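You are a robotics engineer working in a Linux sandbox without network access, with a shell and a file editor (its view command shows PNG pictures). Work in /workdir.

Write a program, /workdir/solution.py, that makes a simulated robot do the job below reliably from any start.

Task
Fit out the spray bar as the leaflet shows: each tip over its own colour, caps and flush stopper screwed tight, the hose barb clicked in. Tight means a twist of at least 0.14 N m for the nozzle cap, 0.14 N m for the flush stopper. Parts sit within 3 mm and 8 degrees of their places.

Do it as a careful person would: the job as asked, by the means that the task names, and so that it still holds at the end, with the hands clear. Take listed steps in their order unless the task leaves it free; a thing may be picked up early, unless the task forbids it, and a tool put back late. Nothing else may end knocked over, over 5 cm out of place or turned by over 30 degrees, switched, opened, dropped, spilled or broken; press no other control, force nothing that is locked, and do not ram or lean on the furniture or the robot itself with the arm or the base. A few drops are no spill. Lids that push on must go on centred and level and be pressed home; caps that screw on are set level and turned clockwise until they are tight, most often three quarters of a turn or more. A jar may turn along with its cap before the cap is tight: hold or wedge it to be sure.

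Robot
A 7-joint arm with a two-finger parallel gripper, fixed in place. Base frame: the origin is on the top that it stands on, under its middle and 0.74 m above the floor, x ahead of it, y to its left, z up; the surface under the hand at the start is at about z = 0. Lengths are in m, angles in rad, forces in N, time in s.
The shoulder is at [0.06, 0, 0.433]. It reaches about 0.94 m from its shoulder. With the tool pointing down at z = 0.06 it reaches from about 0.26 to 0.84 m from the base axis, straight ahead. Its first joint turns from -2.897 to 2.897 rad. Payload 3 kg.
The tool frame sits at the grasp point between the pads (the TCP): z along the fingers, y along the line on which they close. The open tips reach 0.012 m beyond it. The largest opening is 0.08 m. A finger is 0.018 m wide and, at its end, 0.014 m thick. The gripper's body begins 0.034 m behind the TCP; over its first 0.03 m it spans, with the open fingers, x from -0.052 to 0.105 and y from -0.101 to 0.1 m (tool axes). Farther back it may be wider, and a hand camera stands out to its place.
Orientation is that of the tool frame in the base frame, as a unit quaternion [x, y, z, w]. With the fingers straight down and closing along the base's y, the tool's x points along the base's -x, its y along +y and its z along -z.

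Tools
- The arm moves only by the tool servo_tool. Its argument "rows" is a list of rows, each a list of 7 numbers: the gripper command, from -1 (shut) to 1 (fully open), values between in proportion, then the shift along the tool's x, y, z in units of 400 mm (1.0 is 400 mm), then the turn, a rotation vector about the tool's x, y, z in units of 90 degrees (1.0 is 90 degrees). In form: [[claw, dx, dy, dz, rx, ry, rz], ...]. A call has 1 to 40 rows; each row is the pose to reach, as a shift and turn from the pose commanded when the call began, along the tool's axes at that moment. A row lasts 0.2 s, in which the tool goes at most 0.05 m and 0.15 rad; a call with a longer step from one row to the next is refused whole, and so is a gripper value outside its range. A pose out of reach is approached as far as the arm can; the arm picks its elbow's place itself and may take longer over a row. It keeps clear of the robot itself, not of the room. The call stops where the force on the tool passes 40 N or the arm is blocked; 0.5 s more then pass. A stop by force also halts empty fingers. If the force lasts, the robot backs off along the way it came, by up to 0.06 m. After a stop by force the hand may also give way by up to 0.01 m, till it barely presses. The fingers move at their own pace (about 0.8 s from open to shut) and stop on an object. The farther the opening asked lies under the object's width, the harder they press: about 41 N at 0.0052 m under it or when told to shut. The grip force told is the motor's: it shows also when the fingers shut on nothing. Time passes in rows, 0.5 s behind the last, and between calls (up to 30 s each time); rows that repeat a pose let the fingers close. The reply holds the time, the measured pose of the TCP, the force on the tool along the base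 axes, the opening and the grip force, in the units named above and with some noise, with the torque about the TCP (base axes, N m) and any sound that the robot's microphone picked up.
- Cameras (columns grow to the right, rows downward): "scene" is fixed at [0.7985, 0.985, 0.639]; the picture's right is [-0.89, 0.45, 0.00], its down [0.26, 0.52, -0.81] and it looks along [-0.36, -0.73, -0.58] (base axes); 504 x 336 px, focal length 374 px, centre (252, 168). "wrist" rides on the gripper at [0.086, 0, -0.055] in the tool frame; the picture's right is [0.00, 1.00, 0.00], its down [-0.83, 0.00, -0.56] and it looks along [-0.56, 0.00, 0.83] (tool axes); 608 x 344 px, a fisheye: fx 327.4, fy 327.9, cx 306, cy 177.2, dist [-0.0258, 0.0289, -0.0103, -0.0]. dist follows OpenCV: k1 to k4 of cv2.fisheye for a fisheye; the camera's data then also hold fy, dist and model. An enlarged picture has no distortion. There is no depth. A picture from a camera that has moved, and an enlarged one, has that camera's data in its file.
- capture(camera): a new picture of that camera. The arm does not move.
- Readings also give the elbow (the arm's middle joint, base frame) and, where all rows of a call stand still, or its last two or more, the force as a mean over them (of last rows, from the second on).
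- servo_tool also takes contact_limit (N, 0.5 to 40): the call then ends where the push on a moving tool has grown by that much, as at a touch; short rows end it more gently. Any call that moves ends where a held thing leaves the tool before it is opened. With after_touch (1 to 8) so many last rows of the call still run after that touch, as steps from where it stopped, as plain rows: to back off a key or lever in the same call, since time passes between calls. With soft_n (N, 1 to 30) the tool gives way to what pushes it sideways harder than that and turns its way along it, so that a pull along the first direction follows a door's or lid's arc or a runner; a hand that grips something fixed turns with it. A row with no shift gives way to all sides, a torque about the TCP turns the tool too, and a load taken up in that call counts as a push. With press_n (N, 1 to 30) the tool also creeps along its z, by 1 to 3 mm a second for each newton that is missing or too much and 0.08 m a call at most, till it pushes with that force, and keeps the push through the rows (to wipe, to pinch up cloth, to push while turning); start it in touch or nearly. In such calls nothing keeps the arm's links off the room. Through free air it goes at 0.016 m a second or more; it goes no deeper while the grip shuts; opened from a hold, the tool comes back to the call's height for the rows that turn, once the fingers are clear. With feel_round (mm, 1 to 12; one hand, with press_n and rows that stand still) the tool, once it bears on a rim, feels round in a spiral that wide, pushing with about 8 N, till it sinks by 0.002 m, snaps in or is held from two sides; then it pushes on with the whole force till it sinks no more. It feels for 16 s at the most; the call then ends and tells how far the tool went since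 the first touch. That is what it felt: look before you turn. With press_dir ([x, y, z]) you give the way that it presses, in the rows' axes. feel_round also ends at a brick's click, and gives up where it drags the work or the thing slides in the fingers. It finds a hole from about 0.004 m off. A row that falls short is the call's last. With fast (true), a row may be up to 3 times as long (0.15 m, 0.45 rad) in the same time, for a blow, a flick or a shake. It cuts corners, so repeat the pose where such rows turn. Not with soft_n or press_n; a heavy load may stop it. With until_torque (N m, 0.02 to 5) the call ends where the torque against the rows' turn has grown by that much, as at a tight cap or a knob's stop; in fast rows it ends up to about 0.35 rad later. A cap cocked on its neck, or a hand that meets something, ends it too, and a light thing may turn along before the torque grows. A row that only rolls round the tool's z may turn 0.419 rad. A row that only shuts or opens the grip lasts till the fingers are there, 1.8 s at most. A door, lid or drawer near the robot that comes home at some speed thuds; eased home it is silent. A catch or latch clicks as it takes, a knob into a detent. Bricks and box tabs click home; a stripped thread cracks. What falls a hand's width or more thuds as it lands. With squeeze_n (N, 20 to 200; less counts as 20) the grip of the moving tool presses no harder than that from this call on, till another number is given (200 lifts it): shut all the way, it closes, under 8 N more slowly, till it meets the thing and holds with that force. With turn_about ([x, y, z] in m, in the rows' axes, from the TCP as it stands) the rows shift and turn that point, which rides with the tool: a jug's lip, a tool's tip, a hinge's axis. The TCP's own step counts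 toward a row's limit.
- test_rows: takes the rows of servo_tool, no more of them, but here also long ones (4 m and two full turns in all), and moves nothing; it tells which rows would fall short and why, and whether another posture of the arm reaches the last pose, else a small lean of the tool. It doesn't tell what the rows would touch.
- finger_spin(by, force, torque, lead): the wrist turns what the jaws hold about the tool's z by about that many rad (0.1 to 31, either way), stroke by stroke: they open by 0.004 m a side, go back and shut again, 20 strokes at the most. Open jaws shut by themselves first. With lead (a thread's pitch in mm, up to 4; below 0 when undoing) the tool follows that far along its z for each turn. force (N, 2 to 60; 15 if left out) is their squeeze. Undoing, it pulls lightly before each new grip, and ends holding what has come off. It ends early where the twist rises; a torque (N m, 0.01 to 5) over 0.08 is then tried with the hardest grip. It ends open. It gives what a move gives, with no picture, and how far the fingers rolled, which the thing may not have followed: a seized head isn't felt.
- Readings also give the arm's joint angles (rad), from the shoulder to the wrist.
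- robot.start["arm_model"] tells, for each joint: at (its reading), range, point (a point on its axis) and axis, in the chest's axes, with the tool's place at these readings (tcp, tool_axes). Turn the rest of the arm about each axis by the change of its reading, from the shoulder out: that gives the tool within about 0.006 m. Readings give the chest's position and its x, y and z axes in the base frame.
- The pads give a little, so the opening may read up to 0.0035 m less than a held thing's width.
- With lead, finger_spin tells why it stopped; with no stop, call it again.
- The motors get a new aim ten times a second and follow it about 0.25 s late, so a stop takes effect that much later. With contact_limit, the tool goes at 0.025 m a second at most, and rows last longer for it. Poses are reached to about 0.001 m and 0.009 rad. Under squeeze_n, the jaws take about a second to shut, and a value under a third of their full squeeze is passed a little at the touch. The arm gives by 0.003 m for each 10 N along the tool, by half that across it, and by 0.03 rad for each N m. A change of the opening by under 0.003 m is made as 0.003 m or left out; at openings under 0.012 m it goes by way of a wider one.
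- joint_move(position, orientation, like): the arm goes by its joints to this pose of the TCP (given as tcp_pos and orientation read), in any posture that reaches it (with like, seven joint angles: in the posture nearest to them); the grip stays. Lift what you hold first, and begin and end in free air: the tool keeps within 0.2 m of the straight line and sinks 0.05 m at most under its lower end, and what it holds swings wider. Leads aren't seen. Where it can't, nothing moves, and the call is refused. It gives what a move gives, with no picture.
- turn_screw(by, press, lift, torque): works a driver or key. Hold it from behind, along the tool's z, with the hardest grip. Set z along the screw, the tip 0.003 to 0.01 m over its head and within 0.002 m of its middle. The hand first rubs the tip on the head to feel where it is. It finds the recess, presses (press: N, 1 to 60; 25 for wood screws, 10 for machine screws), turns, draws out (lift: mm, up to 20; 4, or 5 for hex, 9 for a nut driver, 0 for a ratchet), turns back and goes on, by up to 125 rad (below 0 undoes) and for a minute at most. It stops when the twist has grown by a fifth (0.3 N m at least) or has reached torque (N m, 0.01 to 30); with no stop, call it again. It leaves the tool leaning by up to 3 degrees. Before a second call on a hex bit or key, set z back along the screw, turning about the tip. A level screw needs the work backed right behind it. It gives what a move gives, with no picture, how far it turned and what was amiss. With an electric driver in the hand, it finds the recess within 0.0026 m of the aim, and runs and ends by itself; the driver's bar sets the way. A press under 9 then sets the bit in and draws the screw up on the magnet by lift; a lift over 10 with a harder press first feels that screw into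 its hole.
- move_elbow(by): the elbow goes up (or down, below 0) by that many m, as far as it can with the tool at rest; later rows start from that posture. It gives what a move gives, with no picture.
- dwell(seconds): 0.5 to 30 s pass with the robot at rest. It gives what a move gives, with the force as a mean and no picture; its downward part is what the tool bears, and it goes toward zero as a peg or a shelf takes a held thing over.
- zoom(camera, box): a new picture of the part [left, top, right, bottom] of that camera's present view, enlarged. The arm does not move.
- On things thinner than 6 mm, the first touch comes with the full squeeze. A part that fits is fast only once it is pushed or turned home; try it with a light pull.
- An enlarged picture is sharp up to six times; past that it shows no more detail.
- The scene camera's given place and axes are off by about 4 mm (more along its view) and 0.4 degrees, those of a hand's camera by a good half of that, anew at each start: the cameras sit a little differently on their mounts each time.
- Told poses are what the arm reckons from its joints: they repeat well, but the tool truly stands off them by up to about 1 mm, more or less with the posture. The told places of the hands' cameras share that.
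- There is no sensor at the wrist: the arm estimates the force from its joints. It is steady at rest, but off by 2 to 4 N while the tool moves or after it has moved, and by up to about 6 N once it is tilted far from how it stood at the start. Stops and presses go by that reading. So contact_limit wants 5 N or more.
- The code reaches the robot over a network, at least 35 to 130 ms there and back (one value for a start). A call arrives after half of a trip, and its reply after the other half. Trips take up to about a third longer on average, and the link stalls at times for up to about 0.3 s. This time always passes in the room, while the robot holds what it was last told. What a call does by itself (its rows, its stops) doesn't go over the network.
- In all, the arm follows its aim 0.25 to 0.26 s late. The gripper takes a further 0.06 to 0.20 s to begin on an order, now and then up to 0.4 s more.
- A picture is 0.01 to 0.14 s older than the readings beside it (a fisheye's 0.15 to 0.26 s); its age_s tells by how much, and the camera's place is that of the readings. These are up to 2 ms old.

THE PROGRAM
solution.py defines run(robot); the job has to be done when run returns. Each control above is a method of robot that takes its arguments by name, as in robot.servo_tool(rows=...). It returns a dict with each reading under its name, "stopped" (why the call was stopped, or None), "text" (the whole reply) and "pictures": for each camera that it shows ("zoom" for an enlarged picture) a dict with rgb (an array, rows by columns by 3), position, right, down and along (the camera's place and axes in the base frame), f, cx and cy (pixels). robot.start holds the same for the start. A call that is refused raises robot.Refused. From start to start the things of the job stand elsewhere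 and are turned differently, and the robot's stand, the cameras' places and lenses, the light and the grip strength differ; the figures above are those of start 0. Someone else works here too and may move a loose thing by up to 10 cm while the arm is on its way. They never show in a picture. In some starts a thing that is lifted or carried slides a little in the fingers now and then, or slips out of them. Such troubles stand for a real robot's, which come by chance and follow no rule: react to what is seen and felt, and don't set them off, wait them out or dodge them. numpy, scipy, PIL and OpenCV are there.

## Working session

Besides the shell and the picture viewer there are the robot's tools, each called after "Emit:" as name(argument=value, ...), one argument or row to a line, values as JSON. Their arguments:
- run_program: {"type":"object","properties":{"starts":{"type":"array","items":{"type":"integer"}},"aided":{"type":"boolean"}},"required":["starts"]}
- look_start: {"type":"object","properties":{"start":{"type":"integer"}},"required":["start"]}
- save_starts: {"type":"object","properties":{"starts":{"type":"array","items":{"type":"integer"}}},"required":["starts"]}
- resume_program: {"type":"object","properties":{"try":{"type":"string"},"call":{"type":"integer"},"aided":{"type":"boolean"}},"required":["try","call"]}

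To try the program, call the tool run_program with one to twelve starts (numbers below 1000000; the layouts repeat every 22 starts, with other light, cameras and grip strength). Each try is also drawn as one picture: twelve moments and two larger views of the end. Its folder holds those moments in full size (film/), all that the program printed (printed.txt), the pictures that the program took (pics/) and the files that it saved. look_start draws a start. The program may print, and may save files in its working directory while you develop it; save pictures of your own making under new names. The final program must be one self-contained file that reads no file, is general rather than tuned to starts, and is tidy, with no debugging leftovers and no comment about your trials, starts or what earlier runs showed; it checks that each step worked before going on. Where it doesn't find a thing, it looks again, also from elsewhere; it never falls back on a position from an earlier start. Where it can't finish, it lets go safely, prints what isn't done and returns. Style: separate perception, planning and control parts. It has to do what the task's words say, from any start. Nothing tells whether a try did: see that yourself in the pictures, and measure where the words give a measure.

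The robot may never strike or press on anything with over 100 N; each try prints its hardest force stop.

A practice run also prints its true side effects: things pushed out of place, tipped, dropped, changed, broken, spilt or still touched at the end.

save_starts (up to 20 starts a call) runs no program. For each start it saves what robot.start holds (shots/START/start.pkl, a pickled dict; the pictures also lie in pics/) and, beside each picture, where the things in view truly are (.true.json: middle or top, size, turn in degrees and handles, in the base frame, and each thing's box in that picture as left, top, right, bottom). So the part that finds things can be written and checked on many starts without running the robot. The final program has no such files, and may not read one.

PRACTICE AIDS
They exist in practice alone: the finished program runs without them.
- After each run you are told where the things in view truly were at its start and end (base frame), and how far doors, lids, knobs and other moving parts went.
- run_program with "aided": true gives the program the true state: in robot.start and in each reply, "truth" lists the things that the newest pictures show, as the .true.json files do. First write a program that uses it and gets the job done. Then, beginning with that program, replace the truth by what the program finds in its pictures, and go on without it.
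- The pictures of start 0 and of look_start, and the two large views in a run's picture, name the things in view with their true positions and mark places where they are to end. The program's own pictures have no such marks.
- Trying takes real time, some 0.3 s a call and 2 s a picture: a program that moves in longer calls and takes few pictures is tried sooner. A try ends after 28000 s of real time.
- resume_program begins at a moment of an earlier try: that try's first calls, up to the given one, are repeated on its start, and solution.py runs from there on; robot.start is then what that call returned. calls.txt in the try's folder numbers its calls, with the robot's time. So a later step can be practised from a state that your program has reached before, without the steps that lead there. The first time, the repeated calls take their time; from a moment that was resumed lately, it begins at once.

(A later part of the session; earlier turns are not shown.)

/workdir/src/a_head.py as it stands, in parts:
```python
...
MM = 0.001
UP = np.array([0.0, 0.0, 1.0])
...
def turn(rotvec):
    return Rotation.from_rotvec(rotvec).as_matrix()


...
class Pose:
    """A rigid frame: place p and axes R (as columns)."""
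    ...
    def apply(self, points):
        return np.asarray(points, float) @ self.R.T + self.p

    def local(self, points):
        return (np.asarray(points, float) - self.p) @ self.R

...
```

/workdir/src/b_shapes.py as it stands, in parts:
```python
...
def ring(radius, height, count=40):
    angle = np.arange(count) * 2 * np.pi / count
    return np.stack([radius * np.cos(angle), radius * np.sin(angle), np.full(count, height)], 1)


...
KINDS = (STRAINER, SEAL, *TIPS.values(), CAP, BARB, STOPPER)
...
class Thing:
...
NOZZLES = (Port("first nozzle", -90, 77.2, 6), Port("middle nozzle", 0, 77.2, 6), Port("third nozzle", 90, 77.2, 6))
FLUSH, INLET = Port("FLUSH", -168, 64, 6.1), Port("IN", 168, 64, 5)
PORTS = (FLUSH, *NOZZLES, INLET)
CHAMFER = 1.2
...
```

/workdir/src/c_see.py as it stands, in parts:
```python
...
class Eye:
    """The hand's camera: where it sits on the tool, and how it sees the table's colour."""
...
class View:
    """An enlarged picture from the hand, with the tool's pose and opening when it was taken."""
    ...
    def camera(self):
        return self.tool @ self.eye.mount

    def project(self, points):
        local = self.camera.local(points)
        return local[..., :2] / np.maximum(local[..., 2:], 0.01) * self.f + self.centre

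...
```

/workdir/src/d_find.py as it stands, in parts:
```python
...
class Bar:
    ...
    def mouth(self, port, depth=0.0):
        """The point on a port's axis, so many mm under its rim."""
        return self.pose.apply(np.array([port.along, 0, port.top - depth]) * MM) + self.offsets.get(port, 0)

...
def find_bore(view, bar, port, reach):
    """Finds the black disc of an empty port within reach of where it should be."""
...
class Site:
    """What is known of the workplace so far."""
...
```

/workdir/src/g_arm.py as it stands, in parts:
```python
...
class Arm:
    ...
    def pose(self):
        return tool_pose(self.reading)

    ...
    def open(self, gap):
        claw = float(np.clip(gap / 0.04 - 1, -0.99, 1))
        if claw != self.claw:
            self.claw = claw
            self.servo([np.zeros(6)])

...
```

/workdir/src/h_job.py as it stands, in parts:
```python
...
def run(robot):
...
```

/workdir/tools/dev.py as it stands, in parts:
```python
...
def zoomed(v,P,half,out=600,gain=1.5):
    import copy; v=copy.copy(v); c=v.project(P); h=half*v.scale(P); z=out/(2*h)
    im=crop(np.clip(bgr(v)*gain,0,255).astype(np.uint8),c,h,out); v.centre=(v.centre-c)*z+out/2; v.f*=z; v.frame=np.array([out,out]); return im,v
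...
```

Emit:
run_program(
  starts=[66],
  aided=true,
)

```text
start 66: the program ran to its end; ended at 427 s after 279 calls; force stops 0; side effects: none; picture: runs/015_start66/film.png
truly, at the start (base frame, m): nozzle strainer middle [0.694, 0.371, 0.017], turned -89.0 degrees; rubber seal middle [0.682, 0.548, 0.017], turned -135.0 degrees; green nozzle tip middle [0.196, -0.02, 0.013], turned 160.0 degrees; nozzle strainer middle [0.632, 0.335, 0.017], turned 43.0 degrees; rubber seal middle [0.647, 0.513, 0.017], turned -135.0 degrees; purple nozzle tip middle [0.368, 0.1, 0.008], turned -150.0 degrees; nozzle strainer middle [0.48, 0.233, 0.017], turned 107.0 degrees; rubber seal middle [0.612, 0.477, 0.017], turned -135.0 degrees; yellow nozzle tip middle [0.41, 0.168, 0.008], turned 42.0 degrees; nozzle cap middle [0.253, -0.091, 0.01], turned 83.0 degrees; nozzle cap middle [0.246, 0.192, 0.01], turned -120.0 degrees; nozzle cap middle [0.427, 0.087, 0.01], turned 28.0 degrees; hose barb middle [0.38, 0.376, 0.009], turned -170.0 degrees; flush stopper middle [0.473, 0.451, 0.008], turned 131.0 degrees; orange nozzle tip middle [0.249, 0.016, 0.019], turned -135.0 degrees; leaflet middle [0.682, 0.124, 0.133], turned -138.0 degrees
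truly, at the end (base frame, m): rubber seal middle [0.371, 0.208, 0.084], turned -94.0 degrees; green nozzle tip middle [0.196, -0.02, 0.013], turned 160.0 degrees; nozzle strainer middle [0.435, 0.272, 0.071], turned 13.0 degrees; rubber seal middle [0.566, 0.435, 0.002], turned -101.0 degrees; nozzle strainer middle [0.499, 0.336, 0.071], turned 108.0 degrees; nozzle cap middle [0.253, -0.091, 0.01], turned 83.0 degrees; nozzle cap middle [0.246, 0.192, 0.01], turned -120.0 degrees; hose barb middle [0.38, 0.376, 0.009], turned -170.0 degrees; flush stopper middle [0.473, 0.451, 0.008], turned 131.0 degrees; leaflet middle [0.682, 0.124, 0.133], turned -138.0 degrees
strainer, first nozzle: done
strainer, middle nozzle: done
strainer, third nozzle: done
seal, first nozzle: it isn't where it was
seal, first nozzle: stopped on the way: the held thing left the tool; the commanded pose is now the measured one
seal, first nozzle: it doesn't sit right
seal, first nozzle: done
seal, middle nozzle: no free way leads there
seal, middle nozzle: no free way leads there
seal, middle nozzle: no free way leads there
seal, middle nozzle: the fingers missed it
seal, middle nozzle: no free way leads there
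seal, middle nozzle: no free way leads there
seal, middle nozzle: no free way leads there
seal, middle nozzle: no free way leads there
Not done: the seal doesn't go onto the middle nozzle
real 525 s views 76
```

```bash
cd /workdir && cut -c1-230 runs/015_start66/trace.txt | sed -n 1,175p
```

```text
     #1 servo 6  t2 [448.4 -20.9 420.3] F [-1.2, 1.0, -1.2] Mz 0.1 gap 80.1 q7 -0.051   (1.3s)
     #2 servo 1  t3 [448.4 -20.9 420. ] F [-1.1, 1.1, -1.1] Mz 0.1 gap 9.1 q7 -0.051   (0.9s)
     #3 joint 0  t8 [410.3  -0.3 526.9] F [3.4, 0.8, -0.9] Mz 0.03 gap 9.1 q7 -3.101 qerr0.05  (3.3s)
   go generator -> <way [410.6  -0.3 526.8] c0.5 pitch-34 yaw180 n1 gap10> (4.2s)
     #4 view 0
     #5 view 1
   find_bar [<view 0> <view 1>] -> Bar (3.2s)
   find_leaflet [<view 0> <view 1>] Bar -> [616. 198.   0.] (0.4s)
     #6 servo 1  t15 [410.4  -0.4 526.7] F [1.3, 0.3, 1.1] Mz -0.02 gap 80.1 q7 -3.1   (3.1s)
     #7 joint 0  t17 [459.  258.2 368.6] F [1.3, 0.8, 0.4] Mz 0.17 gap 80.1 q7 -2.021 qerr0.01  (2.2s)
   go [30] -> <way [459.2 257.9 368.8] c0.6 pitch-27 yaw180 n1 gap80> (5.3s)
     #8 view 2
     #9 joint 0  t20 [607.6 446.3 366.7] F [2.0, 1.5, -2.2] Mz 0.06 gap 80.1 q7 -2.309 qerr0.01  (1.5s)
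   go [30] -> <way [607.9 445.8 366.8] c0.1 pitch-34 yaw-160 n1 gap80> (1.5s)
     #10 view 3
     #11 joint 0  t24 [289.4 104.8 366.4] F [-0.4, 1.4, -0.2] Mz -0.2 gap 80.1 q7 -0.354 qerr0.03  (2.4s)
   go [30] -> <way [289.3 105.3 366.8] c0.2 pitch-34 yaw60 n1 gap80> (2.5s)
     #12 view 4
   find_leaflet [<view 0> <view 1> <view 2>] Bar -> [616. 198.   0.] (1.3s)
     #13 joint 0  t28 [410.2 250.4 205.4] F [0.1, 0.2, -2.0] Mz 0.14 gap 80.1 q7 -0.072 qerr0.04  (2.3s)
   go [30] -> <way [410.  250.5 205.6] c0.1 pitch-2 yaw40 n1 gap80> (2.3s)
     #14 view 5
   calib 1 bar [437.4 273.7   0. ] 46.00 mount [-0. -0.  0.] [ 0. -0. -0.] res [0. 0. 0.]
     #15 joint 0  t30 [290.6 142.  125. ] F [-1.5, 0.4, -0.9] Mz 0.03 gap 80.1 q7 0.044 qerr0.02  (1.3s)
   go [30] -> <way [290.4 142.  125.2] c0.1 pitch-22 yaw20 n1 gap80> (1.3s)
     #16 view 6
   calib 2 bar [434.  274.3   0.1] 44.99 mount [ 2.3 -1.3 -2.5] [ 2.1  1.3 -0.5] res [0.1 0.2 0.3]
     #17 joint 0  t35 [352.9 210.4 178.4] F [-1.3, 0.7, -1.9] Mz 0.04 gap 80.1 q7 -2.81 qerr0.06  (3.3s)
   go [30] -> <way [352.1 210.3 178.1] c0.3 pitch18 yaw180 n1 gap80> (3.3s)
     #18 view 7
   calib 3 bar [434.2 272.8   0.2] 44.88 mount [ 1.2 -1.6 -2.9] [ 2.9  0.5 -0.9] res [0.1 0.4 0.4]
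     #19 joint 0  t39 [445.2 291.5 121.7] F [2.1, 0.4, -1.2] Mz 0.34 gap 80.1 q7 -3.117 qerr0.01  (2.0s)
   go [30] -> <way [445.3 291.4 121.7] c0.1 pitch-22 yaw-120 n1 gap80> (2.0s)
     #20 view 8
   calib 4 bar [435.  272.8   0.7] 44.98 mount [ 1.1 -1.7 -4.8] [ 0.1 -1.1  4.2] res [0.6 0.4 0.7]
     #21 joint 0  t42 [542.7 336.7 222.6] F [0.8, 0.2, -1.4] Mz 0.09 gap 80.1 q7 -2.492 qerr0.01  (1.5s)
   go [30] -> <way [543.  336.1 223.2] c0.1 pitch-2 yaw180 n1 gap80> (1.6s)
     #22 view 9
   calib 5 bar [434.9 272.9   0.8] 45.05 mount [ 0.7 -1.8 -4.7] [-0.7  0.9  4.6] res [0.7 0.4 0.7]
     #23 joint 0  t48 [523.9 442.5 168.6] F [0.0, -1.6, -1.3] Mz 0.23 gap 80.1 q7 1.229 qerr0.00  (3.9s)
   go [30] -> <way [524.5 442.7 168.4] c0.4 pitch-22 yaw-60 n1 gap80> (3.9s)
     #24 view 10
   calib 6 bar [434.8 273.    1.1] 45.13 mount [ 0.8 -1.8 -4.8] [-1.9  0.7  4.7] res [0.7 0.4 1.4]
     #25 joint 0  t54 [430.5 279.1 196. ] F [1.6, 1.5, -1.6] Mz 0.25 gap 80.1 q7 -2.084 qerr0.08  (3.4s)
   go [30] -> <way [430.9 279.4 196.2] c0.4 pitch18 yaw120 n1 gap80> (3.5s)
     #26 view 11
   calib 7 bar [434.9 273.    1.4] 45.13 mount [ 0.5 -1.7 -5.3] [-2.   1.9  3.7] res [0.9 0.7 1.4]
     #27 joint 0  t58 [327.  134.7 109.8] F [0.1, 2.0, 0.4] Mz -0.13 gap 80.1 q7 -0.204 qerr0.01  (2.7s)
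   go [30] -> <way [326.9 135.1 109.6] c0.3 pitch-22 yaw120 n1 gap80> (2.7s)
     #28 view 12
   calib 8 bar [435.  273.    1.7] 45.14 mount [ 0.8 -1.2 -5.7] [-0.6  0.4  2.8] res [1.  0.6 1.4]
     #29 joint 0  t62 [374.4 211.2 148. ] F [-1.0, 1.0, -1.4] Mz 0.01 gap 80.1 q7 0.209 qerr0.02  (2.1s)
   go [30] -> <way [374.6 210.8 148. ] c0.2 pitch-2 yaw20 n1 gap80> (2.1s)
     #30 view 13
   calib 9 bar [435.1 273.    1.9] 45.15 mount [ 0.8 -1.3 -5.7] [-1.2  0.2  2.8] res [0.9 0.6 1.4]
     #31 joint 0  t64 [382.2 317.8 199.6] F [0.1, 0.1, -2.8] Mz 0.1 gap 80.1 q7 0.824 qerr0.02  (1.3s)
   go [30] -> <way [382.1 317.4 199.8] c0.1 pitch-22 yaw-40 n1 gap80> (1.3s)
     #32 view 14 TRUE nozzle strainer [0.48, 0.233, 0.017] tilt0 yaw107.0 z[0.0, 0.033]
   calib 10 bar [435. 273.   2.] 45.16 mount [ 0.8 -1.4 -5.7] [-2.4  0.2  3.2] res [1.  0.7 1.4]
     #33 joint 0  t68 [495.  318.3 239.2] F [1.8, 0.2, -2.3] Mz 0.25 gap 80.1 q7 -1.328 qerr0.05  (2.7s)
   go [30] -> <way [494.9 318.3 239.5] c0.3 pitch18 yaw80 n1 gap80> (2.8s)
     #34 view 15
   calib 11 bar [435.1 273.    2.1] 45.15 mount [ 0.7 -1.4 -5.7] [-2.2  0.9  3.9] res [0.9 0.6 1.3]
   read_knob [<view 2> <view 3> <view 4>] Bar first nozzle -> yellow (0.1s)
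   read_knob [<view 2> <view 3> <view 4>] Bar middle nozzle -> purple (0.0s)
   read_knob [<view 2> <view 3> <view 4>] Bar third nozzle -> green (0.0s)
   take_in <view 2> -> None (1.3s)
   take_in <view 3> -> None (0.8s)
   take_in <view 4> -> None (1.2s)
   loose <strainer [631.6 335.6  18.1] fl1.5 tilt1 yaw-5 m0.88> [ 0.183 -0.095]
   loose <strainer [694.2 371.5  17.6] fl0.9 tilt2 yaw-4 m0.90> [ 0.253 -0.114]
   loose <seal [682.8 549.   14.5] fl13.2 tilt0 yaw1 m0.90> [0.37  0.019]
   loose <seal [611.5 478.   14.5] fl13.1 tilt0 yaw1 m0.84> [0.27  0.019]
   loose <seal [647.1 513.5  14.4] fl13.0 tilt0 yaw0 m0.86> [0.32  0.019]
   loose <orange tip [1024.6  307.9   10. ] fl2.7 tilt101 yaw-36 m0.67> [ 0.44  -0.393]
   loose <hose barb [380.  377.2  10.6] fl1.6 tilt91 yaw-170 m0.74> [0.035 0.113]
   loose <flush stopper [479.8 453.9  13.4] fl4.6 tilt113 yaw168 m0.66> [0.16  0.096]
   loose <strainer [479.3 232.4  17.9] fl1.3 tilt2 yaw-2 m0.69> [ 0.002 -0.06 ]
   loose <yellow tip [410.7 168.   10.1] fl2.2 tilt2 yaw2 m0.85> [-0.092 -0.057]
   loose <purple tip [368.6 100.4  11.2] fl3.6 tilt0 yaw-1 m0.66> [-0.169 -0.075]
   loose <green tip [197.1 -20.   11.8] fl4.3 tilt0 yaw-0 m0.71> [-0.376 -0.038]
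   loose <orange tip [249.6  14.9   9.9] fl2.3 tilt0 yaw-1 m0.70> [-0.314 -0.051]
   loose <cap [253.8 -91.1  11.4] fl1.2 tilt1 yaw83 m0.93> [-0.386 -0.128]
   loose <cap [427.6  87.4  11.3] fl0.9 tilt2 yaw28 m0.90> [-0.137 -0.126]
   loose <cap [247.  192.4  12.5] fl2.0 tilt2 yaw61 m0.83> [-0.19   0.076]
>> do strainer first nozzle
     #35 joint 0  t75 [691.  372.1 103.6] F [-0.2, 0.5, -0.5] Mz 0.14 gap 80.1 q7 -2.08 qerr0.00  (3.6s)
   go [30] -> <way [691.  372.4 103.8] c0.1 pitch-9 yaw160 n1 gap80> (3.6s)
     #36 view 16
     #37 joint 0  t79 [694.4 374.7 102.2] F [-1.1, -1.4, -1.2] Mz 0.08 gap 80.1 q7 -0.155 qerr0.03  (2.6s)
   go [30] -> <way [695.  375.2 102.4] c0.2 pitch-9 yaw40 n1 gap80> (2.6s)
     #38 view 17
   take_in <view 16> -> None (0.3s)
   take_in <view 17> -> None (0.2s)
   examine <strainer [694.2 371.5  17.6] fl0.9 tilt2 yaw-4 m0.90> -> <strainer [694.7 372.3  19.4] fl2.6 tilt3 yaw-4 m0.80> (12.0s)
   transfer <strainer [694.7 372.3  19.4] fl2.6 tilt3 yaw-4 m0.80> [371.6 209.4  56.1] -> <way [694.2 372.   42.3] c1.4 pitch-0 yaw-10 n2 gap20> (0.9s)
>> pick <strainer [694.7 372.3  19.4] fl2.6 tilt3 yaw-4 m0.80> [<way [694.2 372.   42.3] c1.4 pitch-0 yaw-10 n2 gap20>]
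     #39 servo 1  t82 [694.3 374.8 102.4] F [-1.0, -0.7, -1.0] Mz 0.09 gap 20.0 q7 -0.155   (1.6s)
     #40 joint 0  t84 [694.4 371.9 102.4] F [1.1, 0.6, -1.2] Mz 0.09 gap 20.0 q7 0.703 qerr0.01  (2.1s)
   go [<way [694.2 372.   42.3] c1.4 pitch-0 yaw-10 n2 gap20>] -> <way [694.2 372.   42.3] c1.4 pitch-0 yaw-10 n2 gap20> (3.7s)
     #41 view 18 TRUE nozzle strainer [0.694, 0.371, 0.017] tilt0 yaw-89.0 z[0.0, 0.033]
   fit [<view 18>] <strainer [695.3 372.1  19.3] fl2.5 tilt3 yaw-5 m0.94> moved [ 0.6 -0.3 -0.1]
     #42 servo 1  t86 [694.2 372.2 102.2] F [1.0, 0.7, -1.2] Mz 0.09 gap 20.0 q7 0.702   (0.6s)
     #43 servo 1  t86 [695.1 371.8 102.2] F [0.1, -0.5, -0.9] Mz 0.14 gap 20.0 q7 0.7   (0.5s)
     #44 servo 10 {'contact_limit': 8} t89 [694.9 371.5  56.7] F [-1.3, -0.7, -0.5] Mz 0.17 gap 20.0 q7 0.7   (1.6s)
   feel_to [694.8 371.7  56.3] 0.0050 8 -> 0.0000 (1.6s)
     #45 servo 1  t90 [694.3 371.5  56. ] F [-1.1, -0.2, -1.5] Mz 0.18 gap 20.0 q7 0.707   (1.1s)
     #46 servo 1  t91 [694.3 372.2  55.9] F [0.1, 1.3, -1.6] Mz 0.18 gap 20.0 q7 0.7   (0.6s)
     #47 servo 1  t91 [695.7 371.3  56.1] F [0.4, 1.5, -1.1] Mz 0.13 gap 20.0 q7 0.7   (0.6s)
     #48 servo 7 {'contact_limit': 6} t93 [694.8 371.6  42.4] F [0.6, 1.9, -0.9] Mz 0.03 gap 20.0 q7 0.7   (1.3s)
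   feel_to [694.8 371.7  42.3] 0.0020 -> 0.0000 (1.3s)
     #49 servo 1 {'squeeze_n': 200} t94 [694.8 371.6  42.5] F [0.6, 1.8, -0.6] Mz 0.03 gap 6.5 q7 0.7   (0.9s)
     #50 servo 5  t96 [694.3 371.6 102.6] F [0.1, -1.1, -1.0] Mz 0.13 gap 6.5 q7 0.7   (2.2s)
     #51 view 19 TRUE nozzle strainer [0.694, 0.371, 0.077] tilt2 yaw-90.0 z[0.06, 0.093]
   in hand <strainer [694.4 372.   79.8] fl63.0 tilt5 yaw-4 m0.77> moved [ 0.3 -0.  -0.5] [-0.9 -2.1 -0.4] (0.0s)
>> put [371.6 209.4  56.1] first nozzle
     #52 joint 0  t100 [373.1 210.5 140.4] F [1.7, 2.4, -1.0] Mz -0.08 gap 6.5 q7 0.218 qerr0.02  (3.6s)
   go generator <strainer [-0.   0.4 22.8] fl6.1 tilt175 yaw174 m0.77> -> <way [373.3 210.3  95.3] c1.5 pitch-5 yaw24 n2 gap14> (3.7s)
     #53 view 20 TRUE nozzle strainer [0.371, 0.208, 0.115] tilt5 yaw-54.0 z[0.098, 0.133] TRUE nozzle strainer [0.48, 0.233, 0.017] tilt0 yaw107.0 z[0.0, 0.033]
   in hand <strainer [371.1 209.1 118.1] fl101.5 tilt1 yaw30 m0.75> moved [ 0.6 -0.2 -0.3] [0.8 0.1 0.1] (0.0s)
     #54 servo 1  t101 [374.2 209.7 139.3] F [0.3, -0.1, -1.0] Mz 0.13 gap 6.5 q7 0.169   (0.9s)
     #55 servo 4 {'contact_limit': 8} t102 [373.4 210.4 121.7] F [0.1, 0.6, -0.1] Mz 0.17 gap 6.5 q7 0.176   (1.4s)
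   feel_to [373.7 210.4 121.2] 0.0050 8 -> 0.0000 (1.4s)
     #56 servo 1  t103 [373.4 210.5 121.7] F [-0.2, -0.6, -1.1] Mz 0.01 gap 6.5 q7 0.178   (0.9s)
     #57 servo 1  t104 [373.5 210.7 120.6] F [-0.3, -0.8, 0.3] Mz 0.0 gap 6.5 q7 0.169   (0.9s)
     #58 servo 1  t104 [374.3 210.1 121.8] F [0.3, 0.4, -0.3] Mz -0.04 gap 6.5 q7 0.166   (0.8s)
     #59 servo 19 {'contact_limit': 6} t109 [373.7 210.6  95.9] F [0.9, -0.7, -0.5] Mz 0.12 gap 6.5 q7 0.18  ['stopped in row 19: the force on the tool changed by as much as was asked; the commanded pose now lies on the r'] (4.3s)
   feel_to [373.7 210.4  94.5] 0.0015 -> 0.0014 (4.3s)
     #60 servo 1  t110 [373.7 210.6  95.9] F [1.0, -0.6, -0.8] Mz 0.11 gap 14.6 q7 0.18   (1.6s)
     #61 servo 5  t112 [373.2 210.3 139.9] F [-1.0, 1.1, -1.8] Mz 0.04 gap 14.6 q7 0.176   (1.0s)
>> check_seat <strainer [371.6 209.4  72.6] fl56.1 tilt0 yaw30 m1.00> first nozzle
     #62 view 21 TRUE nozzle strainer [0.372, 0.209, 0.071] tilt0 yaw-53.0 z[0.054, 0.087]
   fit [<view 21>] <strainer [371.8 209.5  72.6] fl56.1 tilt0 yaw30 m0.96> moved [ 0.1  0.1 -0. ]
   sits_right <view 21> <strainer [371.6 209.4  72.6] fl56.1 tilt0 yaw30 m1.00> Site -> <strainer [371.6 209.4  72.6] fl56.1 tilt0 yaw30 m0.96> (0.0s)
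>> do strainer middle nozzle
     #63 servo 1  t114 [373.5 210.5 139.8] F [-0.2, 1.1, -2.0] Mz 0.01 gap 80.1 q7 0.192   (1.1s)
     #64 joint 0  t116 [632.3 333.8 102.4] F [-1.3, 0.5, -2.7] Mz 0.2 gap 80.1 q7 1.054 qerr0.01  (1.8s)
   go [30] -> <way [631.8 334.1 102.2] c0.1 pitch-9 yaw-40 n1 gap80> (2.9s)
     #65 view 22
     #66 joint 0  t120 [634.1 337.2 102.4] F [-0.1, 2.3, -1.3] Mz -0.06 gap 80.1 q7 -0.737 qerr0.01  (2.3s)
   go [30] -> <way [634.4 337.8 102.5] c0.2 pitch-9 yaw80 n1 gap80> (2.4s)
     #67 view 23
   take_in <view 22> -> None (0.1s)
   take_in <view 23> -> None (0.2s)
   examine <strainer [629.1 336.   16. ] fl-0.8 tilt3 yaw-1 m0.74> -> <strainer [632.7 335.6  19.3] fl2.6 tilt3 yaw0 m0.78> (10.9s)
   transfer <strainer [632.7 335.6  19.3] fl2.6 tilt3 yaw0 m0.78> [435.  272.8  56.2] -> <way [632.1 335.9  42.3] c1.4 pitch-0 yaw90 n2 gap20> (1.2s)
>> pick <strainer [632.7 335.6  19.3] fl2.6 tilt3 yaw0 m0.78> [<way [632.1 335.9  42.3] c1.4 pitch-0 yaw90 n2 gap20>]
     #68 servo 1  t124 [634.2 337.2 102.4] F [-0.2, 2.3, -1.3] Mz -0.05 gap 19.5 q7 -0.735   (1.9s)
     #69 joint 0  t125 [632.2 336.3 102.2] F [1.2, -0.8, -1.8] Mz 0.12 gap 19.5 q7 -1.026 qerr0.02  (1.4s)
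   go [<way [632.1 335.9  42.3] c1.4 pitch-0 yaw90 n2 gap20>] -> <way [632.1 335.9  42.3] c1.4 pitch-0 yaw90 n2 gap20> (3.3s)
     #70 view 24 TRUE nozzle strainer [0.632, 0.335, 0.017] tilt0 yaw43.0 z[0.0, 0.033]
   fit [<view 24>] <strainer [632.5 336.   19.3] fl2.5 tilt3 yaw0 m0.66> moved [-0.2  0.4 -0.1]
     #71 servo 1  t126 [632.2 335.9 101.9] F [1.0, -0.3, -1.9] Mz 0.13 gap 19.5 q7 -1.026   (0.6s)
     #72 servo 1  t127 [631.2 336.4 103. ] F [-0.9, 0.9, -3.1] Mz 0.16 gap 19.5 q7 -1.025   (0.6s)
     #73 servo 1  t128 [630.8 336.4 101.6] F [-0.5, 0.0, -2.3] Mz 0.14 gap 19.5 q7 -1.038   (0.6s)
     #74 servo 10 {'contact_limit': 8} t130 [632.9 336.1  57.2] F [0.6, -0.7, -1.0] Mz 0.15 gap 19.5 q7 -1.023   (1.6s)
   feel_to [631.8 336.3  56.3] 0.0050 8 -> 0.0000 (1.6s)
     #75 servo 1  t131 [631.9 336.5  55.9] F [-0.7, -1.3, -1.5] Mz 0.11 gap 19.5 q7 -1.021   (0.5s)
     #76 servo 1  t132 [632.  336.5  56.1] F [-0.7, -1.3, -1.5] Mz 0.11 gap 19.5 q7 -1.021   (1.1s)
     #77 servo 7 {'contact_limit': 6} t134 [632.1 335.8  42.6] F [-1.5, 1.0, -0.2] Mz 0.09 gap 19.5 q7 -1.021   (1.2s)
   feel_to [631.8 336.3  42.3] 0.0020 -> 0.0000 (1.2s)
     #78 servo 1 {'squeeze_n': 200} t135 [632.1 335.8  42.6] F [-1.5, 1.0, 0.0] Mz 0.08 gap 6.5 q7 -1.021   (1.0s)
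     #79 servo 5  t137 [630.8 336.5 102.2] F [-0.7, -0.3, -1.1] Mz -0.01 gap 6.5 q7 -1.016   (1.6s)
     #80 view 25 TRUE nozzle strainer [0.631, 0.335, 0.076] tilt1 yaw43.0 z[0.06, 0.093]
   in hand <strainer [630.9 336.5  79.5] fl62.6 tilt5 yaw0 m0.74> moved [ 0.2  0.5 -0.6] [-2.  -6.4 -0.5] (0.0s)
>> put [435.  272.8  56.2] middle nozzle
     #81 joint 0  t139 [435.4 274.5 140.5] F [1.4, 0.8, -0.6] Mz 0.04 gap 6.5 q7 -0.382 qerr0.02  (2.2s)
   go generator <strainer [ 0.  -0.1 22.7] fl6.1 tilt175 yaw-91 m0.74> -> <way [436.  274.4  95.4] c1.3 pitch-5 yaw59 n2 gap14> (2.3s)
     #82 view 26 TRUE nozzle strainer [0.434, 0.272, 0.115] tilt5 yaw12.0 z[0.097, 0.132]
   in hand <strainer [434.2 272.8 118.1] fl101.6 tilt0 yaw-30 m0.74> moved [ 0.3  0.  -0.2] [-0.1 -0.   0. ] (0.0s)
     #83 servo 1  t140 [436.6 273.9 140.1] F [1.4, 1.0, -0.6] Mz -0.03 gap 6.5 q7 -0.384   (0.8s)
     #84 servo 4 {'contact_limit': 8} t142 [436.2 275.  121.1] F [-1.3, 0.4, -1.4] Mz 0.09 gap 6.5 q7 -0.363   (1.6s)
   feel_to [436.1 274.6 121.3] 0.0050 8 -> 0.0000 (1.6s)
     #85 servo 1  t143 [436.2 274.8 120.9] F [-1.9, 0.8, -0.3] Mz 0.1 gap 6.5 q7 -0.38   (0.8s)
     #86 servo 1  t144 [436.1 274.7 122.1] F [-0.5, 1.4, 1.3] Mz 0.07 gap 6.5 q7 -0.38   (0.8s)
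```

```bash
cd /workdir && cut -c1-200 runs/015_start66/trace.txt | sed -n '225,520p' | grep -v "servo 1  t\|feel_to\|take_in\|  go " | sed 's/ q7 .*(/ (/; s/F \[[^]]*\] Mz [-0-9.]*//' | head -150
```

```text
     #119 servo 18 {'contact_limit': 6} t188 [499.7 336.6  95.6]  gap 6.2 (3.9s)
     #121 servo 5  t191 [499.7 336.3 137.5]  gap 14.3 (1.0s)
>> check_seat <strainer [498.6 336.7  72.6] fl56.1 tilt0 yaw0 m1.00> third nozzle
     #122 view 33 TRUE nozzle strainer [0.499, 0.336, 0.071] tilt0 yaw108.0 z[0.054, 0.087]
   fit [<view 33>] <strainer [499.  336.7  73. ] fl56.4 tilt1 yaw-0 m0.89> moved [ 0.4 -0.   0.4]
   sits_right <view 33> <strainer [498.6 336.7  72.6] fl56.1 tilt0 yaw0 m1.00> Site -> <strainer [498.6 336.7  72.6] fl56.1 tilt0 yaw-0 m0.89> (0.0s)
>> do seal first nozzle
     #124 joint 0  t196 [686.5 527.3  98.4]  gap 80.1 (2.1s)
     #125 view 34
     #126 joint 0  t199 [651.5 559.9  97.9]  gap 80.1 (1.9s)
     #127 view 35
   examine <seal [682.8 549.   14.5] fl13.2 tilt0 yaw1 m0.90> -> <seal [682.7 548.1  19. ] fl17.3 tilt3 yaw-0 m0.81> (11.0s)
   transfer <seal [682.7 548.1  19. ] fl17.3 tilt3 yaw-0 m0.81> [371.6 209.4  81.9] -> <way [683.7 548.7  28.8] c1.7 pitch24 yaw30 n2 gap29> (0.9s)
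>> pick <seal [682.7 548.1  19. ] fl17.3 tilt3 yaw-0 m0.81> [<way [683.7 548.7  28.8] c1.7 pitch24 yaw30 n2 gap29>]
     #129 joint 0  t204 [683.6 548.1  89.5]  gap 29.4 (1.5s)
     #130 view 36 TRUE rubber seal [0.682, 0.548, 0.017] tilt0 yaw-135.0 z[0.015, 0.018]
   fit [<view 36>] <seal [683.5 550.   19.1] fl17.4 tilt2 yaw-1 m1.00> moved [0.8 1.9 0. ]
  ! pick Setback it isn't where it was
>> empty_hand 
     #132 joint 0  t209 [650.9 510.7 103.7]  gap 79.6 (1.3s)
     #133 view 37
     #134 joint 0  t214 [646.8 515.7 104.8]  gap 79.6 (3.1s)
     #135 view 38
   examine <seal [648.6 512.6  17.7] fl16.3 tilt1 yaw-1 m0.96> -> <seal [647.  514.   21.2] fl19.5 tilt3 yaw-0 m0.92> (10.6s)
   transfer <seal [647.  514.   21.2] fl19.5 tilt3 yaw-0 m0.92> [371.6 209.4  81.9] -> <way [647.  514.   29.7] c0.7 pitch-0 yaw110 n2 gap29> (0.5s)
>> pick <seal [647.  514.   21.2] fl19.5 tilt3 yaw-0 m0.92> [<way [647.  514.   29.7] c0.7 pitch-0 yaw110 n2 gap29>]
     #137 joint 0  t217 [647.5 514.   90.2]  gap 29.1 (0.7s)
     #138 view 39 TRUE rubber seal [0.647, 0.513, 0.017] tilt0 yaw-135.0 z[0.015, 0.018]
   fit [<view 39>] <seal [647.4 513.3  21. ] fl19.3 tilt3 yaw-0 m1.00> moved [ 0.4 -0.6 -0.1]
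     #142 servo 10 {'contact_limit': 8} t222 [647.  513.5  43.3]  gap 29.1 (1.8s)
     #146 servo 7 {'contact_limit': 6} t227 [646.8 512.8  29.9]  gap 29.1 (1.3s)
     #147 servo 1 {'squeeze_n': 20} t228 [647.  512.7  29.9]  gap 15.1 (2.1s)
     #148 servo 5  t231 [647.8 514.   89.4]  gap 15.1 (3.4s)
     #149 view 40 TRUE rubber seal [0.648, 0.514, 0.077] tilt10 yaw-136.0 z[0.074, 0.081]
   in hand <seal [648.  515.2  81.1] fl79.5 tilt2 yaw-0 m0.67> moved [-0.6 -0.6 -0.6] [-1.5 -4.5  0. ] (0.3s)
>> put [371.6 209.4  81.9] first nozzle
     #150 joint 0  t234 [604.8 431.3 107. ]  gap 0.0 (3.9s)
  ! go Setback stopped on the way: the held thing left the tool; the commanded pose is now the measured one
  ! put Setback stopped on the way: the held thing left the tool; the commanded pose is now the measured one
>> empty_hand 
>> scan [0.6048 0.4313 0.107 ]
     #152 joint 0  t237 [585.1 465.7 267.4]  gap 80.1 (1.3s)
     #153 view 41
     #154 joint 0  t240 [611.2 482.3 101.6]  gap 80.1 (1.5s)
     #155 view 42
     #156 joint 0  t245 [615.4 478.7 104.5]  gap 80.1 (2.9s)
     #157 view 43
   examine <seal [611.6 479.5  14.7] fl13.4 tilt0 yaw-0 m0.97> -> <seal [612.1 478.4  20.9] fl19.2 tilt3 yaw3 m0.97> (9.1s)
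   transfer <seal [612.1 478.4  20.9] fl19.2 tilt3 yaw3 m0.97> [371.6 209.4  81.9] -> <way [612.1 478.4  29.4] c0.2 pitch-0 yaw-10 n2 gap29> (0.5s)
>> pick <seal [612.1 478.4  20.9] fl19.2 tilt3 yaw3 m0.97> [<way [612.1 478.4  29.4] c0.2 pitch-0 yaw-10 n2 gap29>]
     #159 joint 0  t249 [612.2 478.3  89. ]  gap 29.1 (0.8s)
     #160 view 44 TRUE rubber seal [0.612, 0.477, 0.017] tilt0 yaw-135.0 z[0.015, 0.018]
   fit [<view 44>] <seal [612.1 477.9  20.8] fl19.0 tilt3 yaw3 m1.00> moved [-0.1 -0.5 -0.1]
     #164 servo 10 {'contact_limit': 8} t255 [612.3 478.2  43.7]  gap 29.1 (1.8s)
     #168 servo 8 {'contact_limit': 6} t260 [612.4 477.8  28.8]  gap 29.1 (1.5s)
     #169 servo 1 {'squeeze_n': 20} t261 [612.3 478.   29. ]  gap 15.6 (1.4s)
     #170 servo 6  t263 [611.6 477.6  88.8]  gap 15.6 (2.4s)
     #171 view 45 TRUE rubber seal [0.611, 0.476, 0.078] tilt9 yaw-134.0 z[0.075, 0.081]
   in hand <seal [611.3 477.8  80.9] fl78.9 tilt5 yaw2 m0.88> moved [ 0.1  0.2 -0.4] [ 3.5 -2.6 -0.1] (0.0s)
>> put [371.6 209.4  81.9] first nozzle
     #172 joint 0  t266 [372.2 208.4 140.5]  gap 15.6 (4.8s)
     #173 view 46 TRUE nozzle strainer [0.435, 0.272, 0.071] tilt0 yaw13.0 z[0.054, 0.087] TRUE rubber seal [0.371, 0.208, 0.13] tilt4 yaw-77.0 z[0.128, 0.132]
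   in hand <seal [371.8 209.  132.2] fl130.6 tilt2 yaw60 m0.87> moved [-0.4 -0.1  0.4] [ 2.1 -0.1 -0. ] (0.0s)
     #175 servo 8 {'contact_limit': 8} t270 [372.9 208.9 106.9]  gap 15.6 (2.9s)
     #177 servo 8 {'contact_limit': 6} t273 [372.3 208.8  97.3]  gap 15.6 (3.1s)
     #179 servo 5  t275 [371.6 207.9 141.5]  gap 23.7 (1.0s)
>> check_seat <seal [371.6 209.4  83.2] fl81.9 tilt0 yaw60 m1.00> first nozzle
     #180 view 47 TRUE nozzle strainer [0.372, 0.209, 0.071] tilt0 yaw-53.0 z[0.054, 0.087] TRUE rubber seal [0.371, 0.209, 0.085] tilt29 yaw-74.0 z[0.079, 0.09]
   paint_agrees <view 47> <strainer [371.6 209.4  72.6] fl56.1 tilt0 yaw30 m0.96> [24] -> 0.4707 (0.1s)
   paint_agrees <view 47> <strainer [371.6 209.4  72.6] fl56.1 tilt0 yaw30 m0.96> [23] -> 0.4297 (0.1s)
   sits_right <view 47> <seal [371.6 209.4  83.2] fl81.9 tilt0 yaw60 m1.00> Site -> None (0.1s)
     #182 joint 0  t280 [377.5 198.1 159.3]  gap 80.1 (1.8s)
     #183 view 48 TRUE nozzle strainer [0.372, 0.209, 0.071] tilt0 yaw-53.0 z[0.054, 0.087] TRUE rubber seal [0.371, 0.209, 0.085] tilt29 yaw-74.0 z[0.079, 0.09]
   paint_agrees <view 48> <strainer [371.6 209.4  72.6] fl56.1 tilt0 yaw30 m0.96> [24] -> 0.2745 (0.1s)
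   paint_agrees <view 48> <strainer [371.6 209.4  72.6] fl56.1 tilt0 yaw30 m0.96> [23] -> 0.5197 (0.1s)
   sits_right <view 48> <seal [371.6 209.4  83.2] fl81.9 tilt0 yaw60 m1.00> Site -> None (0.1s)
     #184 joint 0  t283 [382.9 213.7 159. ]  gap 80.1 (1.6s)
     #185 view 49 TRUE nozzle strainer [0.372, 0.209, 0.071] tilt0 yaw-53.0 z[0.054, 0.087] TRUE rubber seal [0.371, 0.209, 0.085] tilt29 yaw-74.0 z[0.079, 0.09]
   paint_agrees <view 49> <strainer [371.6 209.4  72.6] fl56.1 tilt0 yaw30 m0.96> [24] -> 0.1918 (0.1s)
   paint_agrees <view 49> <strainer [371.6 209.4  72.6] fl56.1 tilt0 yaw30 m0.96> [23] -> 0.5898 (0.1s)
   sits_right <view 49> <seal [371.6 209.4  83.2] fl81.9 tilt0 yaw60 m1.00> Site -> None (0.1s)
>> scan [0.3716 0.2094 0.0819]
     #186 joint 0  t288 [352.  242.8 266.5]  gap 80.1 (3.1s)
     #187 view 50
>> empty_hand 
     #188 joint 0  t294 [660.6 549.9  98. ]  gap 80.1 (3.4s)
     #189 view 51
     #190 joint 0  t296 [686.7 515.6  96.4]  gap 80.1 (1.8s)
     #191 view 52
   examine <seal [682.8 550.6  14.9] fl13.5 tilt1 yaw-1 m0.94> -> <seal [681.2 549.2  19.3] fl17.5 tilt4 yaw-0 m0.81> (10.5s)
   transfer <seal [681.2 549.2  19.3] fl17.5 tilt4 yaw-0 m0.81> [371.6 209.4  81.9] -> <way [682.  550.   29.1] c1.7 pitch24 yaw50 n2 gap29> (0.9s)
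>> pick <seal [681.2 549.2  19.3] fl17.5 tilt4 yaw-0 m0.81> [<way [682.  550.   29.1] c1.7 pitch24 yaw50 n2 gap29>]
     #193 joint 0  t303 [682.3 549.9  89.2]  gap 29.1 (1.5s)
     #194 view 53 TRUE rubber seal [0.682, 0.548, 0.017] tilt0 yaw-135.0 z[0.015, 0.018]
   fit [<view 53>] <seal [683.1 549.7  19.3] fl17.6 tilt3 yaw-0 m1.00> moved [ 1.8  0.5 -0. ]
     #198 servo 10 {'contact_limit': 8} t308 [683.6 550.5  43.1]  gap 29.1 (1.7s)
     #199 servo 8 {'contact_limit': 6} t310 [683.7 550.8  29.4]  gap 29.1 (1.5s)
     #200 servo 1 {'squeeze_n': 20} t312 [683.8 550.9  29.5]  gap 15.9 (1.5s)
     #201 servo 5  t313 [683.8 550.9  89.6]  gap 15.9 (2.3s)
     #202 view 54 TRUE rubber seal [0.683, 0.548, 0.077] tilt6 yaw-135.0 z[0.074, 0.079]
   in hand <seal [683.2 550.1  80.4] fl78.3 tilt5 yaw2 m1.00> moved [-0.7 -0.  -0.8] [ 1.7  0.2 -2.8] (0.0s)
>> put [371.6 209.4  81.9] first nozzle
     #203 joint 0  t318 [371.5 210.5 142.6]  gap 15.3 (6.5s)
     #204 view 55 TRUE rubber seal [0.372, 0.207, 0.131] tilt28 yaw-88.0 z[0.124, 0.138]
   in hand <seal [371.4 209.1 133.6] fl132.2 tilt1 yaw74 m0.30> moved [-0.1  0.1 -0.1] [-0.5 -0.7  0.7] (0.3s)
     #206 servo 7 {'contact_limit': 8} t321 [372.  211.3 108.7]  gap 15.3 (2.8s)
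     #210 servo 8 {'contact_limit': 6} t326 [371.6 211.4  98.3]  gap 15.3 q7 -2.531  ['stopped in row 8: the force on the tool changed by as much as was asked; the commanded
     #212 servo 5  t329 [371.7 209.9 142.9]  gap 23.4 (1.2s)
>> check_seat <seal [371.6 209.4  83.2] fl81.9 tilt0 yaw75 m1.00> first nozzle
     #213 view 56 TRUE nozzle strainer [0.371, 0.208, 0.071] tilt0 yaw-51.0 z[0.054, 0.087] TRUE rubber seal [0.371, 0.208, 0.084] tilt0 yaw-94.0 z[0.082, 0.085] TRUE rubber seal [0.372, 0.208, 0.081]
   paint_agrees <view 56> <strainer [371.6 209.4  72.6] fl56.1 tilt0 yaw30 m0.96> [24] -> 0.4833 (0.1s)
   paint_agrees <view 56> <strainer [371.6 209.4  72.6] fl56.1 tilt0 yaw30 m0.96> [23] -> 0.2737 (0.1s)
   sits_right <view 56> <seal [371.6 209.4  83.2] fl81.9 tilt0 yaw75 m1.00> Site -> None (0.1s)
     #215 joint 0  t332 [384.3 209.3 159.8]  gap 80.1 (1.2s)
     #216 view 57 TRUE nozzle strainer [0.371, 0.208, 0.071] tilt0 yaw-51.0 z[0.054, 0.087] TRUE rubber seal [0.371, 0.208, 0.084] tilt0 yaw-94.0 z[0.082, 0.085] TRUE rubber seal [0.372, 0.208, 0.081]
   paint_agrees <view 57> <strainer [371.6 209.4  72.6] fl56.1 tilt0 yaw30 m0.96> [24] -> 0.4568 (0.1s)
   paint_agrees <view 57> <strainer [371.6 209.4  72.6] fl56.1 tilt0 yaw30 m0.96> [23] -> 0.2823 (0.1s)
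   sits_right <view 57> <seal [371.6 209.4  83.2] fl81.9 tilt0 yaw75 m1.00> Site -> None (0.1s)
     #217 joint 0  t336 [365.3 198.5 159.4]  gap 80.1 (2.5s)
     #218 view 58 TRUE nozzle strainer [0.371, 0.208, 0.071] tilt0 yaw-51.0 z[0.054, 0.087] TRUE rubber seal [0.371, 0.208, 0.084] tilt0 yaw-94.0 z[0.082, 0.085] TRUE rubber seal [0.372, 0.208, 0.081]
   paint_agrees <view 58> <strainer [371.6 209.4  72.6] fl56.1 tilt0 yaw30 m0.96> [24] -> 0.5549 (0.1s)
   paint_agrees <view 58> <strainer [371.6 209.4  72.6] fl56.1 tilt0 yaw30 m0.96> [23] -> 0.3200 (0.1s)
   sits_right <view 58> <seal [371.6 209.4  83.2] fl81.9 tilt0 yaw75 m1.00> Site -> <seal [371.6 209.4  83.2] fl81.9 tilt0 yaw75 m1.00> (0.1s)
>> do seal middle nozzle
     #219 joint 0  t340 [569.4 438.3  90.2]  gap 80.1 (2.5s)
     #220 view 59
     #221 joint 0  t344 [552.4 430.3 199.7]  gap 80.1 (2.3s)
     #222 joint 0  t345 [568.4 433.7  89.3]  gap 80.1 (1.0s)
     #223 view 60
   examine <seal [567.4 435.7   4.3] fl2.7 tilt2 yaw-2 m0.92> -> <seal [566.4 436.    5.7] fl3.9 tilt3 yaw-1 m0.91> (10.9s)
   transfer <seal [566.4 436.    5.7] fl3.9 tilt3 yaw-1 m0.91> [435.  272.8  82. ] -> None (0.0s)
>> pick <seal [566.4 436.    5.7] fl3.9 tilt3 yaw-1 m0.91> generator
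  ! go Setback no free way leads there
  ! pick Setback no free way leads there
>> empty_hand 
     #224 joint 0  t347 [566.8 433.1  91.2]  gap 80.1 (1.2s)
     #225 view 61
     #226 joint 0  t349 [552.5 429.2 199.6]  gap 80.1 (1.2s)
     #227 joint 0  t352 [568.2 437.4  89.1]  gap 80.1 (1.8s)
     #228 view 62
   examine <seal [566.4 436.    5.7] fl3.9 tilt3 yaw-1 m0.91> -> <seal [566.4 436.    5.7] fl3.9 tilt3 yaw-1 m0.98> (8.9s)
   transfer <seal [566.4 436.    5.7] fl3.9 tilt3 yaw-1 m0.98> [435.  272.8  82. ] -> None (0.0s)
>> pick <seal [566.4 436.    5.7] fl3.9 tilt3 yaw-1 m0.98> generator
  ! go Setback no free way leads there
  ! pick Setback no free way leads there
>> empty_hand 
     #229 joint 0  t354 [568.5 438.4  92. ]  gap 80.1 (1.3s)
     #230 view 63
     #231 joint 0  t356 [551.5 430.8 379.9]  gap 80.1 (1.6s)
     #232 joint 0  t359 [568.2 433.8  89.9]  gap 80.1 (1.7s)
```

```bash
cd /workdir && cat >> tools/dev.py <<'E'
KB={k.name:k for k in KINDS}
def load(run):
    """a dev run's log: (log, eye, site, view getter)"""
    r=sorted(glob.glob('runs/%s*'%run))[-1] if not run.startswith('runs') else run
    G=pickle.load(open(r+'/log.pkl','rb')); eye=Eye(G['start']); eye.table=G['table']; eye.mount=Pose(*G['mount']); site=Site()
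    site.bar=Bar(Pose(*G['bar']),{}, {p:G['offsets'][p.name] for p in PORTS if p.name in G['offsets']}); site.leaflet=G['leaflet'] and Pose(*G['leaflet'])
    def V(n):
        l=G['views'][n]; site.loose,site.fitted=([Thing(KB[k],Pose(p,R),m) for k,p,R,m in l[x]] for x in('loose','fitted'))
        v=View(dict(rgb=cv2.imdecode(l['jpg'],1),f=l['f'],cx=l['c'][0],cy=l['c'][1]),Pose(*l['tool']),l['gap'],eye); v.n=n; v.truth=l['truth']
        v.loads=[Thing(KB[k],v.tool@Pose(p,R),m) for k,p,R,m in l.get('load',[])]
        return v
    return G,eye,site,V
def sheet(ims,cols,out='/tmp/m.png'):
    ims=list(ims); ims+=[np.zeros_like(ims[0])]*(-len(ims)%cols); cv2.imwrite(out,np.vstack([np.hstack(ims[i:i+cols]) for i in range(0,len(ims),cols)]))
E
cat > /tmp/c.py <<'E'
exec(open('tools/dev.py').read())
G,eye,site,V=load('015')
ports=list(itertools.islice(itertools.cycle((NOZZLES[1], FLUSH, NOZZLES[0], NOZZLES[1], NOZZLES[2], INLET)),11))
S=[find_bore(V(5+k),site.bar,p,0.005) for k,p in enumerate(ports)]
def cal(S,free,bar):
    def unpack(x):
        return eye.told@Pose(x[:3],turn(x[3:6])),Bar(Pose(bar.pose.p*[1,1,0]+x[6:9],turn(x[9]*UP)@bar.pose.R),{},{})
    sp=np.array([2.5e-3]*3+[0.005]*3+[0.05,0.05,free.get('z',1e-6),0.2,free.get('f',1e-6),free.get('k',1e-6),free.get('size',1e-6),free.get('ch',1e-6)])
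    def mis(x):
        m,b=unpack(x); E=[x/sp]
        for s in S:
            P=(s.view.tool@m).local(b.mouth(s.port,CHAMFER+x[13])); u=s.place[:2]/s.place[2]; u=u*(1+x[10]+x[11]*(u@u))
            E.append((P[:2]/P[2]-u)*P[2]/0.2e-3); E.append([(P[2]*(1+x[12])-s.place[2]/(1+x[10]))/(0.01*P[2])])
        return np.concatenate(E)
    r=least_squares(mis,np.zeros(len(sp)),x_scale=sp); res=r.fun[len(sp):].reshape(-1,3)
    print(free,'mount',np.round(r.x[:6]*1000,1),'z %.1f f %.4f k %.4f size %.3f'%(r.x[8]*1000,*r.x[10:13]),'rms',np.sqrt((res**2).mean(0)).round(2),'cost %.1f'%r.cost); return res
for free in({},{'z':1e-2},{'f':0.03},{'size':0.05},{'f':0.03,'z':1e-2},{'f':0.03,'z':1e-2,'size':0.05},{'z':1e-2,'size':0.05},{'k':0.1,'f':0.03,'size':0.05}): res=cal(S,free,site.bar)
print(cal(S,{'size':0.05},site.bar).round(1).T); print(np.round([s.place*1000 for s in S]).T)
print(eye.told.p,eye.told.R, G['start']['pictures']['wrist']['f'])
ims=[]
for s in S:
    im,w=zoomed(s.view,site.bar.mouth(s.port),0.014,300,2.5); P=s.view.camera.apply(s.place)+ring(s.port.bore*MM,0,60)
    for p in w.project(P): cv2.circle(im,tuple(np.round(p*16).astype(int)),8,(0,255,0),-1,cv2.LINE_AA,4)
    ims.append(im)
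sheet(ims,4)
E
export PYTHONPATH=$PYTHONPATH:.; python3 /tmp/c.py
```

```text
{} mount [ 0.7 -2.5 -5.1 -2.3  1.3  3.9] z 0.0 f 0.0000 k 0.0000 size -0.000 rms [1.02 1.08 2.  ] cost 37.3
{'z': 0.01} mount [ 0.7 -0.3 -5.6 -2.9  1.2  3.2] z 4.2 f 0.0000 k 0.0000 size -0.000 rms [0.98 0.74 0.89] cost 15.7
{'f': 0.03} mount [ 0.7 -2.5 -5.  -2.2  1.3  3.9] z 0.0 f 0.0007 k 0.0000 size -0.000 rms [1.02 1.08 2.01] cost 37.3
{'size': 0.05} mount [ 0.7 -2.6 -5.8 -2.6  1.1  3.2] z 0.0 f 0.0000 k 0.0000 size -0.023 rms [0.95 0.74 0.51] cost 13.2
{'f': 0.03, 'z': 0.01} mount [ 0.7 -0.3 -5.4 -2.7  1.1  3.2] z 4.3 f 0.0015 k 0.0000 size -0.000 rms [0.98 0.74 0.91] cost 15.7
{'f': 0.03, 'z': 0.01, 'size': 0.05} mount [ 0.7 -2.5 -4.9 -2.1  1.   3.1] z 0.0 f 0.0055 k -0.0000 size -0.023 rms [0.95 0.76 0.55] cost 12.7
{'z': 0.01, 'size': 0.05} mount [ 0.7 -2.4 -5.8 -2.6  1.1  3.2] z 0.4 f 0.0000 k 0.0000 size -0.021 rms [0.95 0.74 0.53] cost 13.1
{'k': 0.1, 'f': 0.03, 'size': 0.05} mount [ 0.7 -2.6 -4.9 -2.1  1.   3.1] z 0.0 f 0.0090 k -0.0274 size -0.026 rms [0.95 0.75 0.55] cost 12.7
{'size': 0.05} mount [ 0.7 -2.6 -5.8 -2.6  1.1  3.2] z 0.0 f 0.0000 k 0.0000 size -0.023 rms [0.95 0.74 0.51] cost 13.2
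[[-0.2 -0.6  1.7 -1.1 -0.2  0.7 -1.3  1.4 -0.9 -0.   0.6]
 [ 0.4  0.6  0.3 -1.7 -0.   0.2 -0.3  1.4 -0.7 -0.1 -0. ]
 [-0.1 -0.6 -0.  -0.1 -0.1  1.5  0.1 -0.5 -0.2 -0.1  0.1]]
[[  0.   2.   0.   0.  -1.  -0.  -1.  -1.  -1.  -0.  -1.]
 [  2.  55. -50.  52.   1.  74. -56.  52.   1.  82. -74.]
 [222. 163. 144. 145. 241. 207. 163. 147. 155. 229. 209.]]
[ 0.085  -0.0003 -0.055 ] [[ 0.001  -0.8272 -0.5619]
 [ 1.      0.0011  0.0001]
 [ 0.0005 -0.5619  0.8272]] 327.4
```

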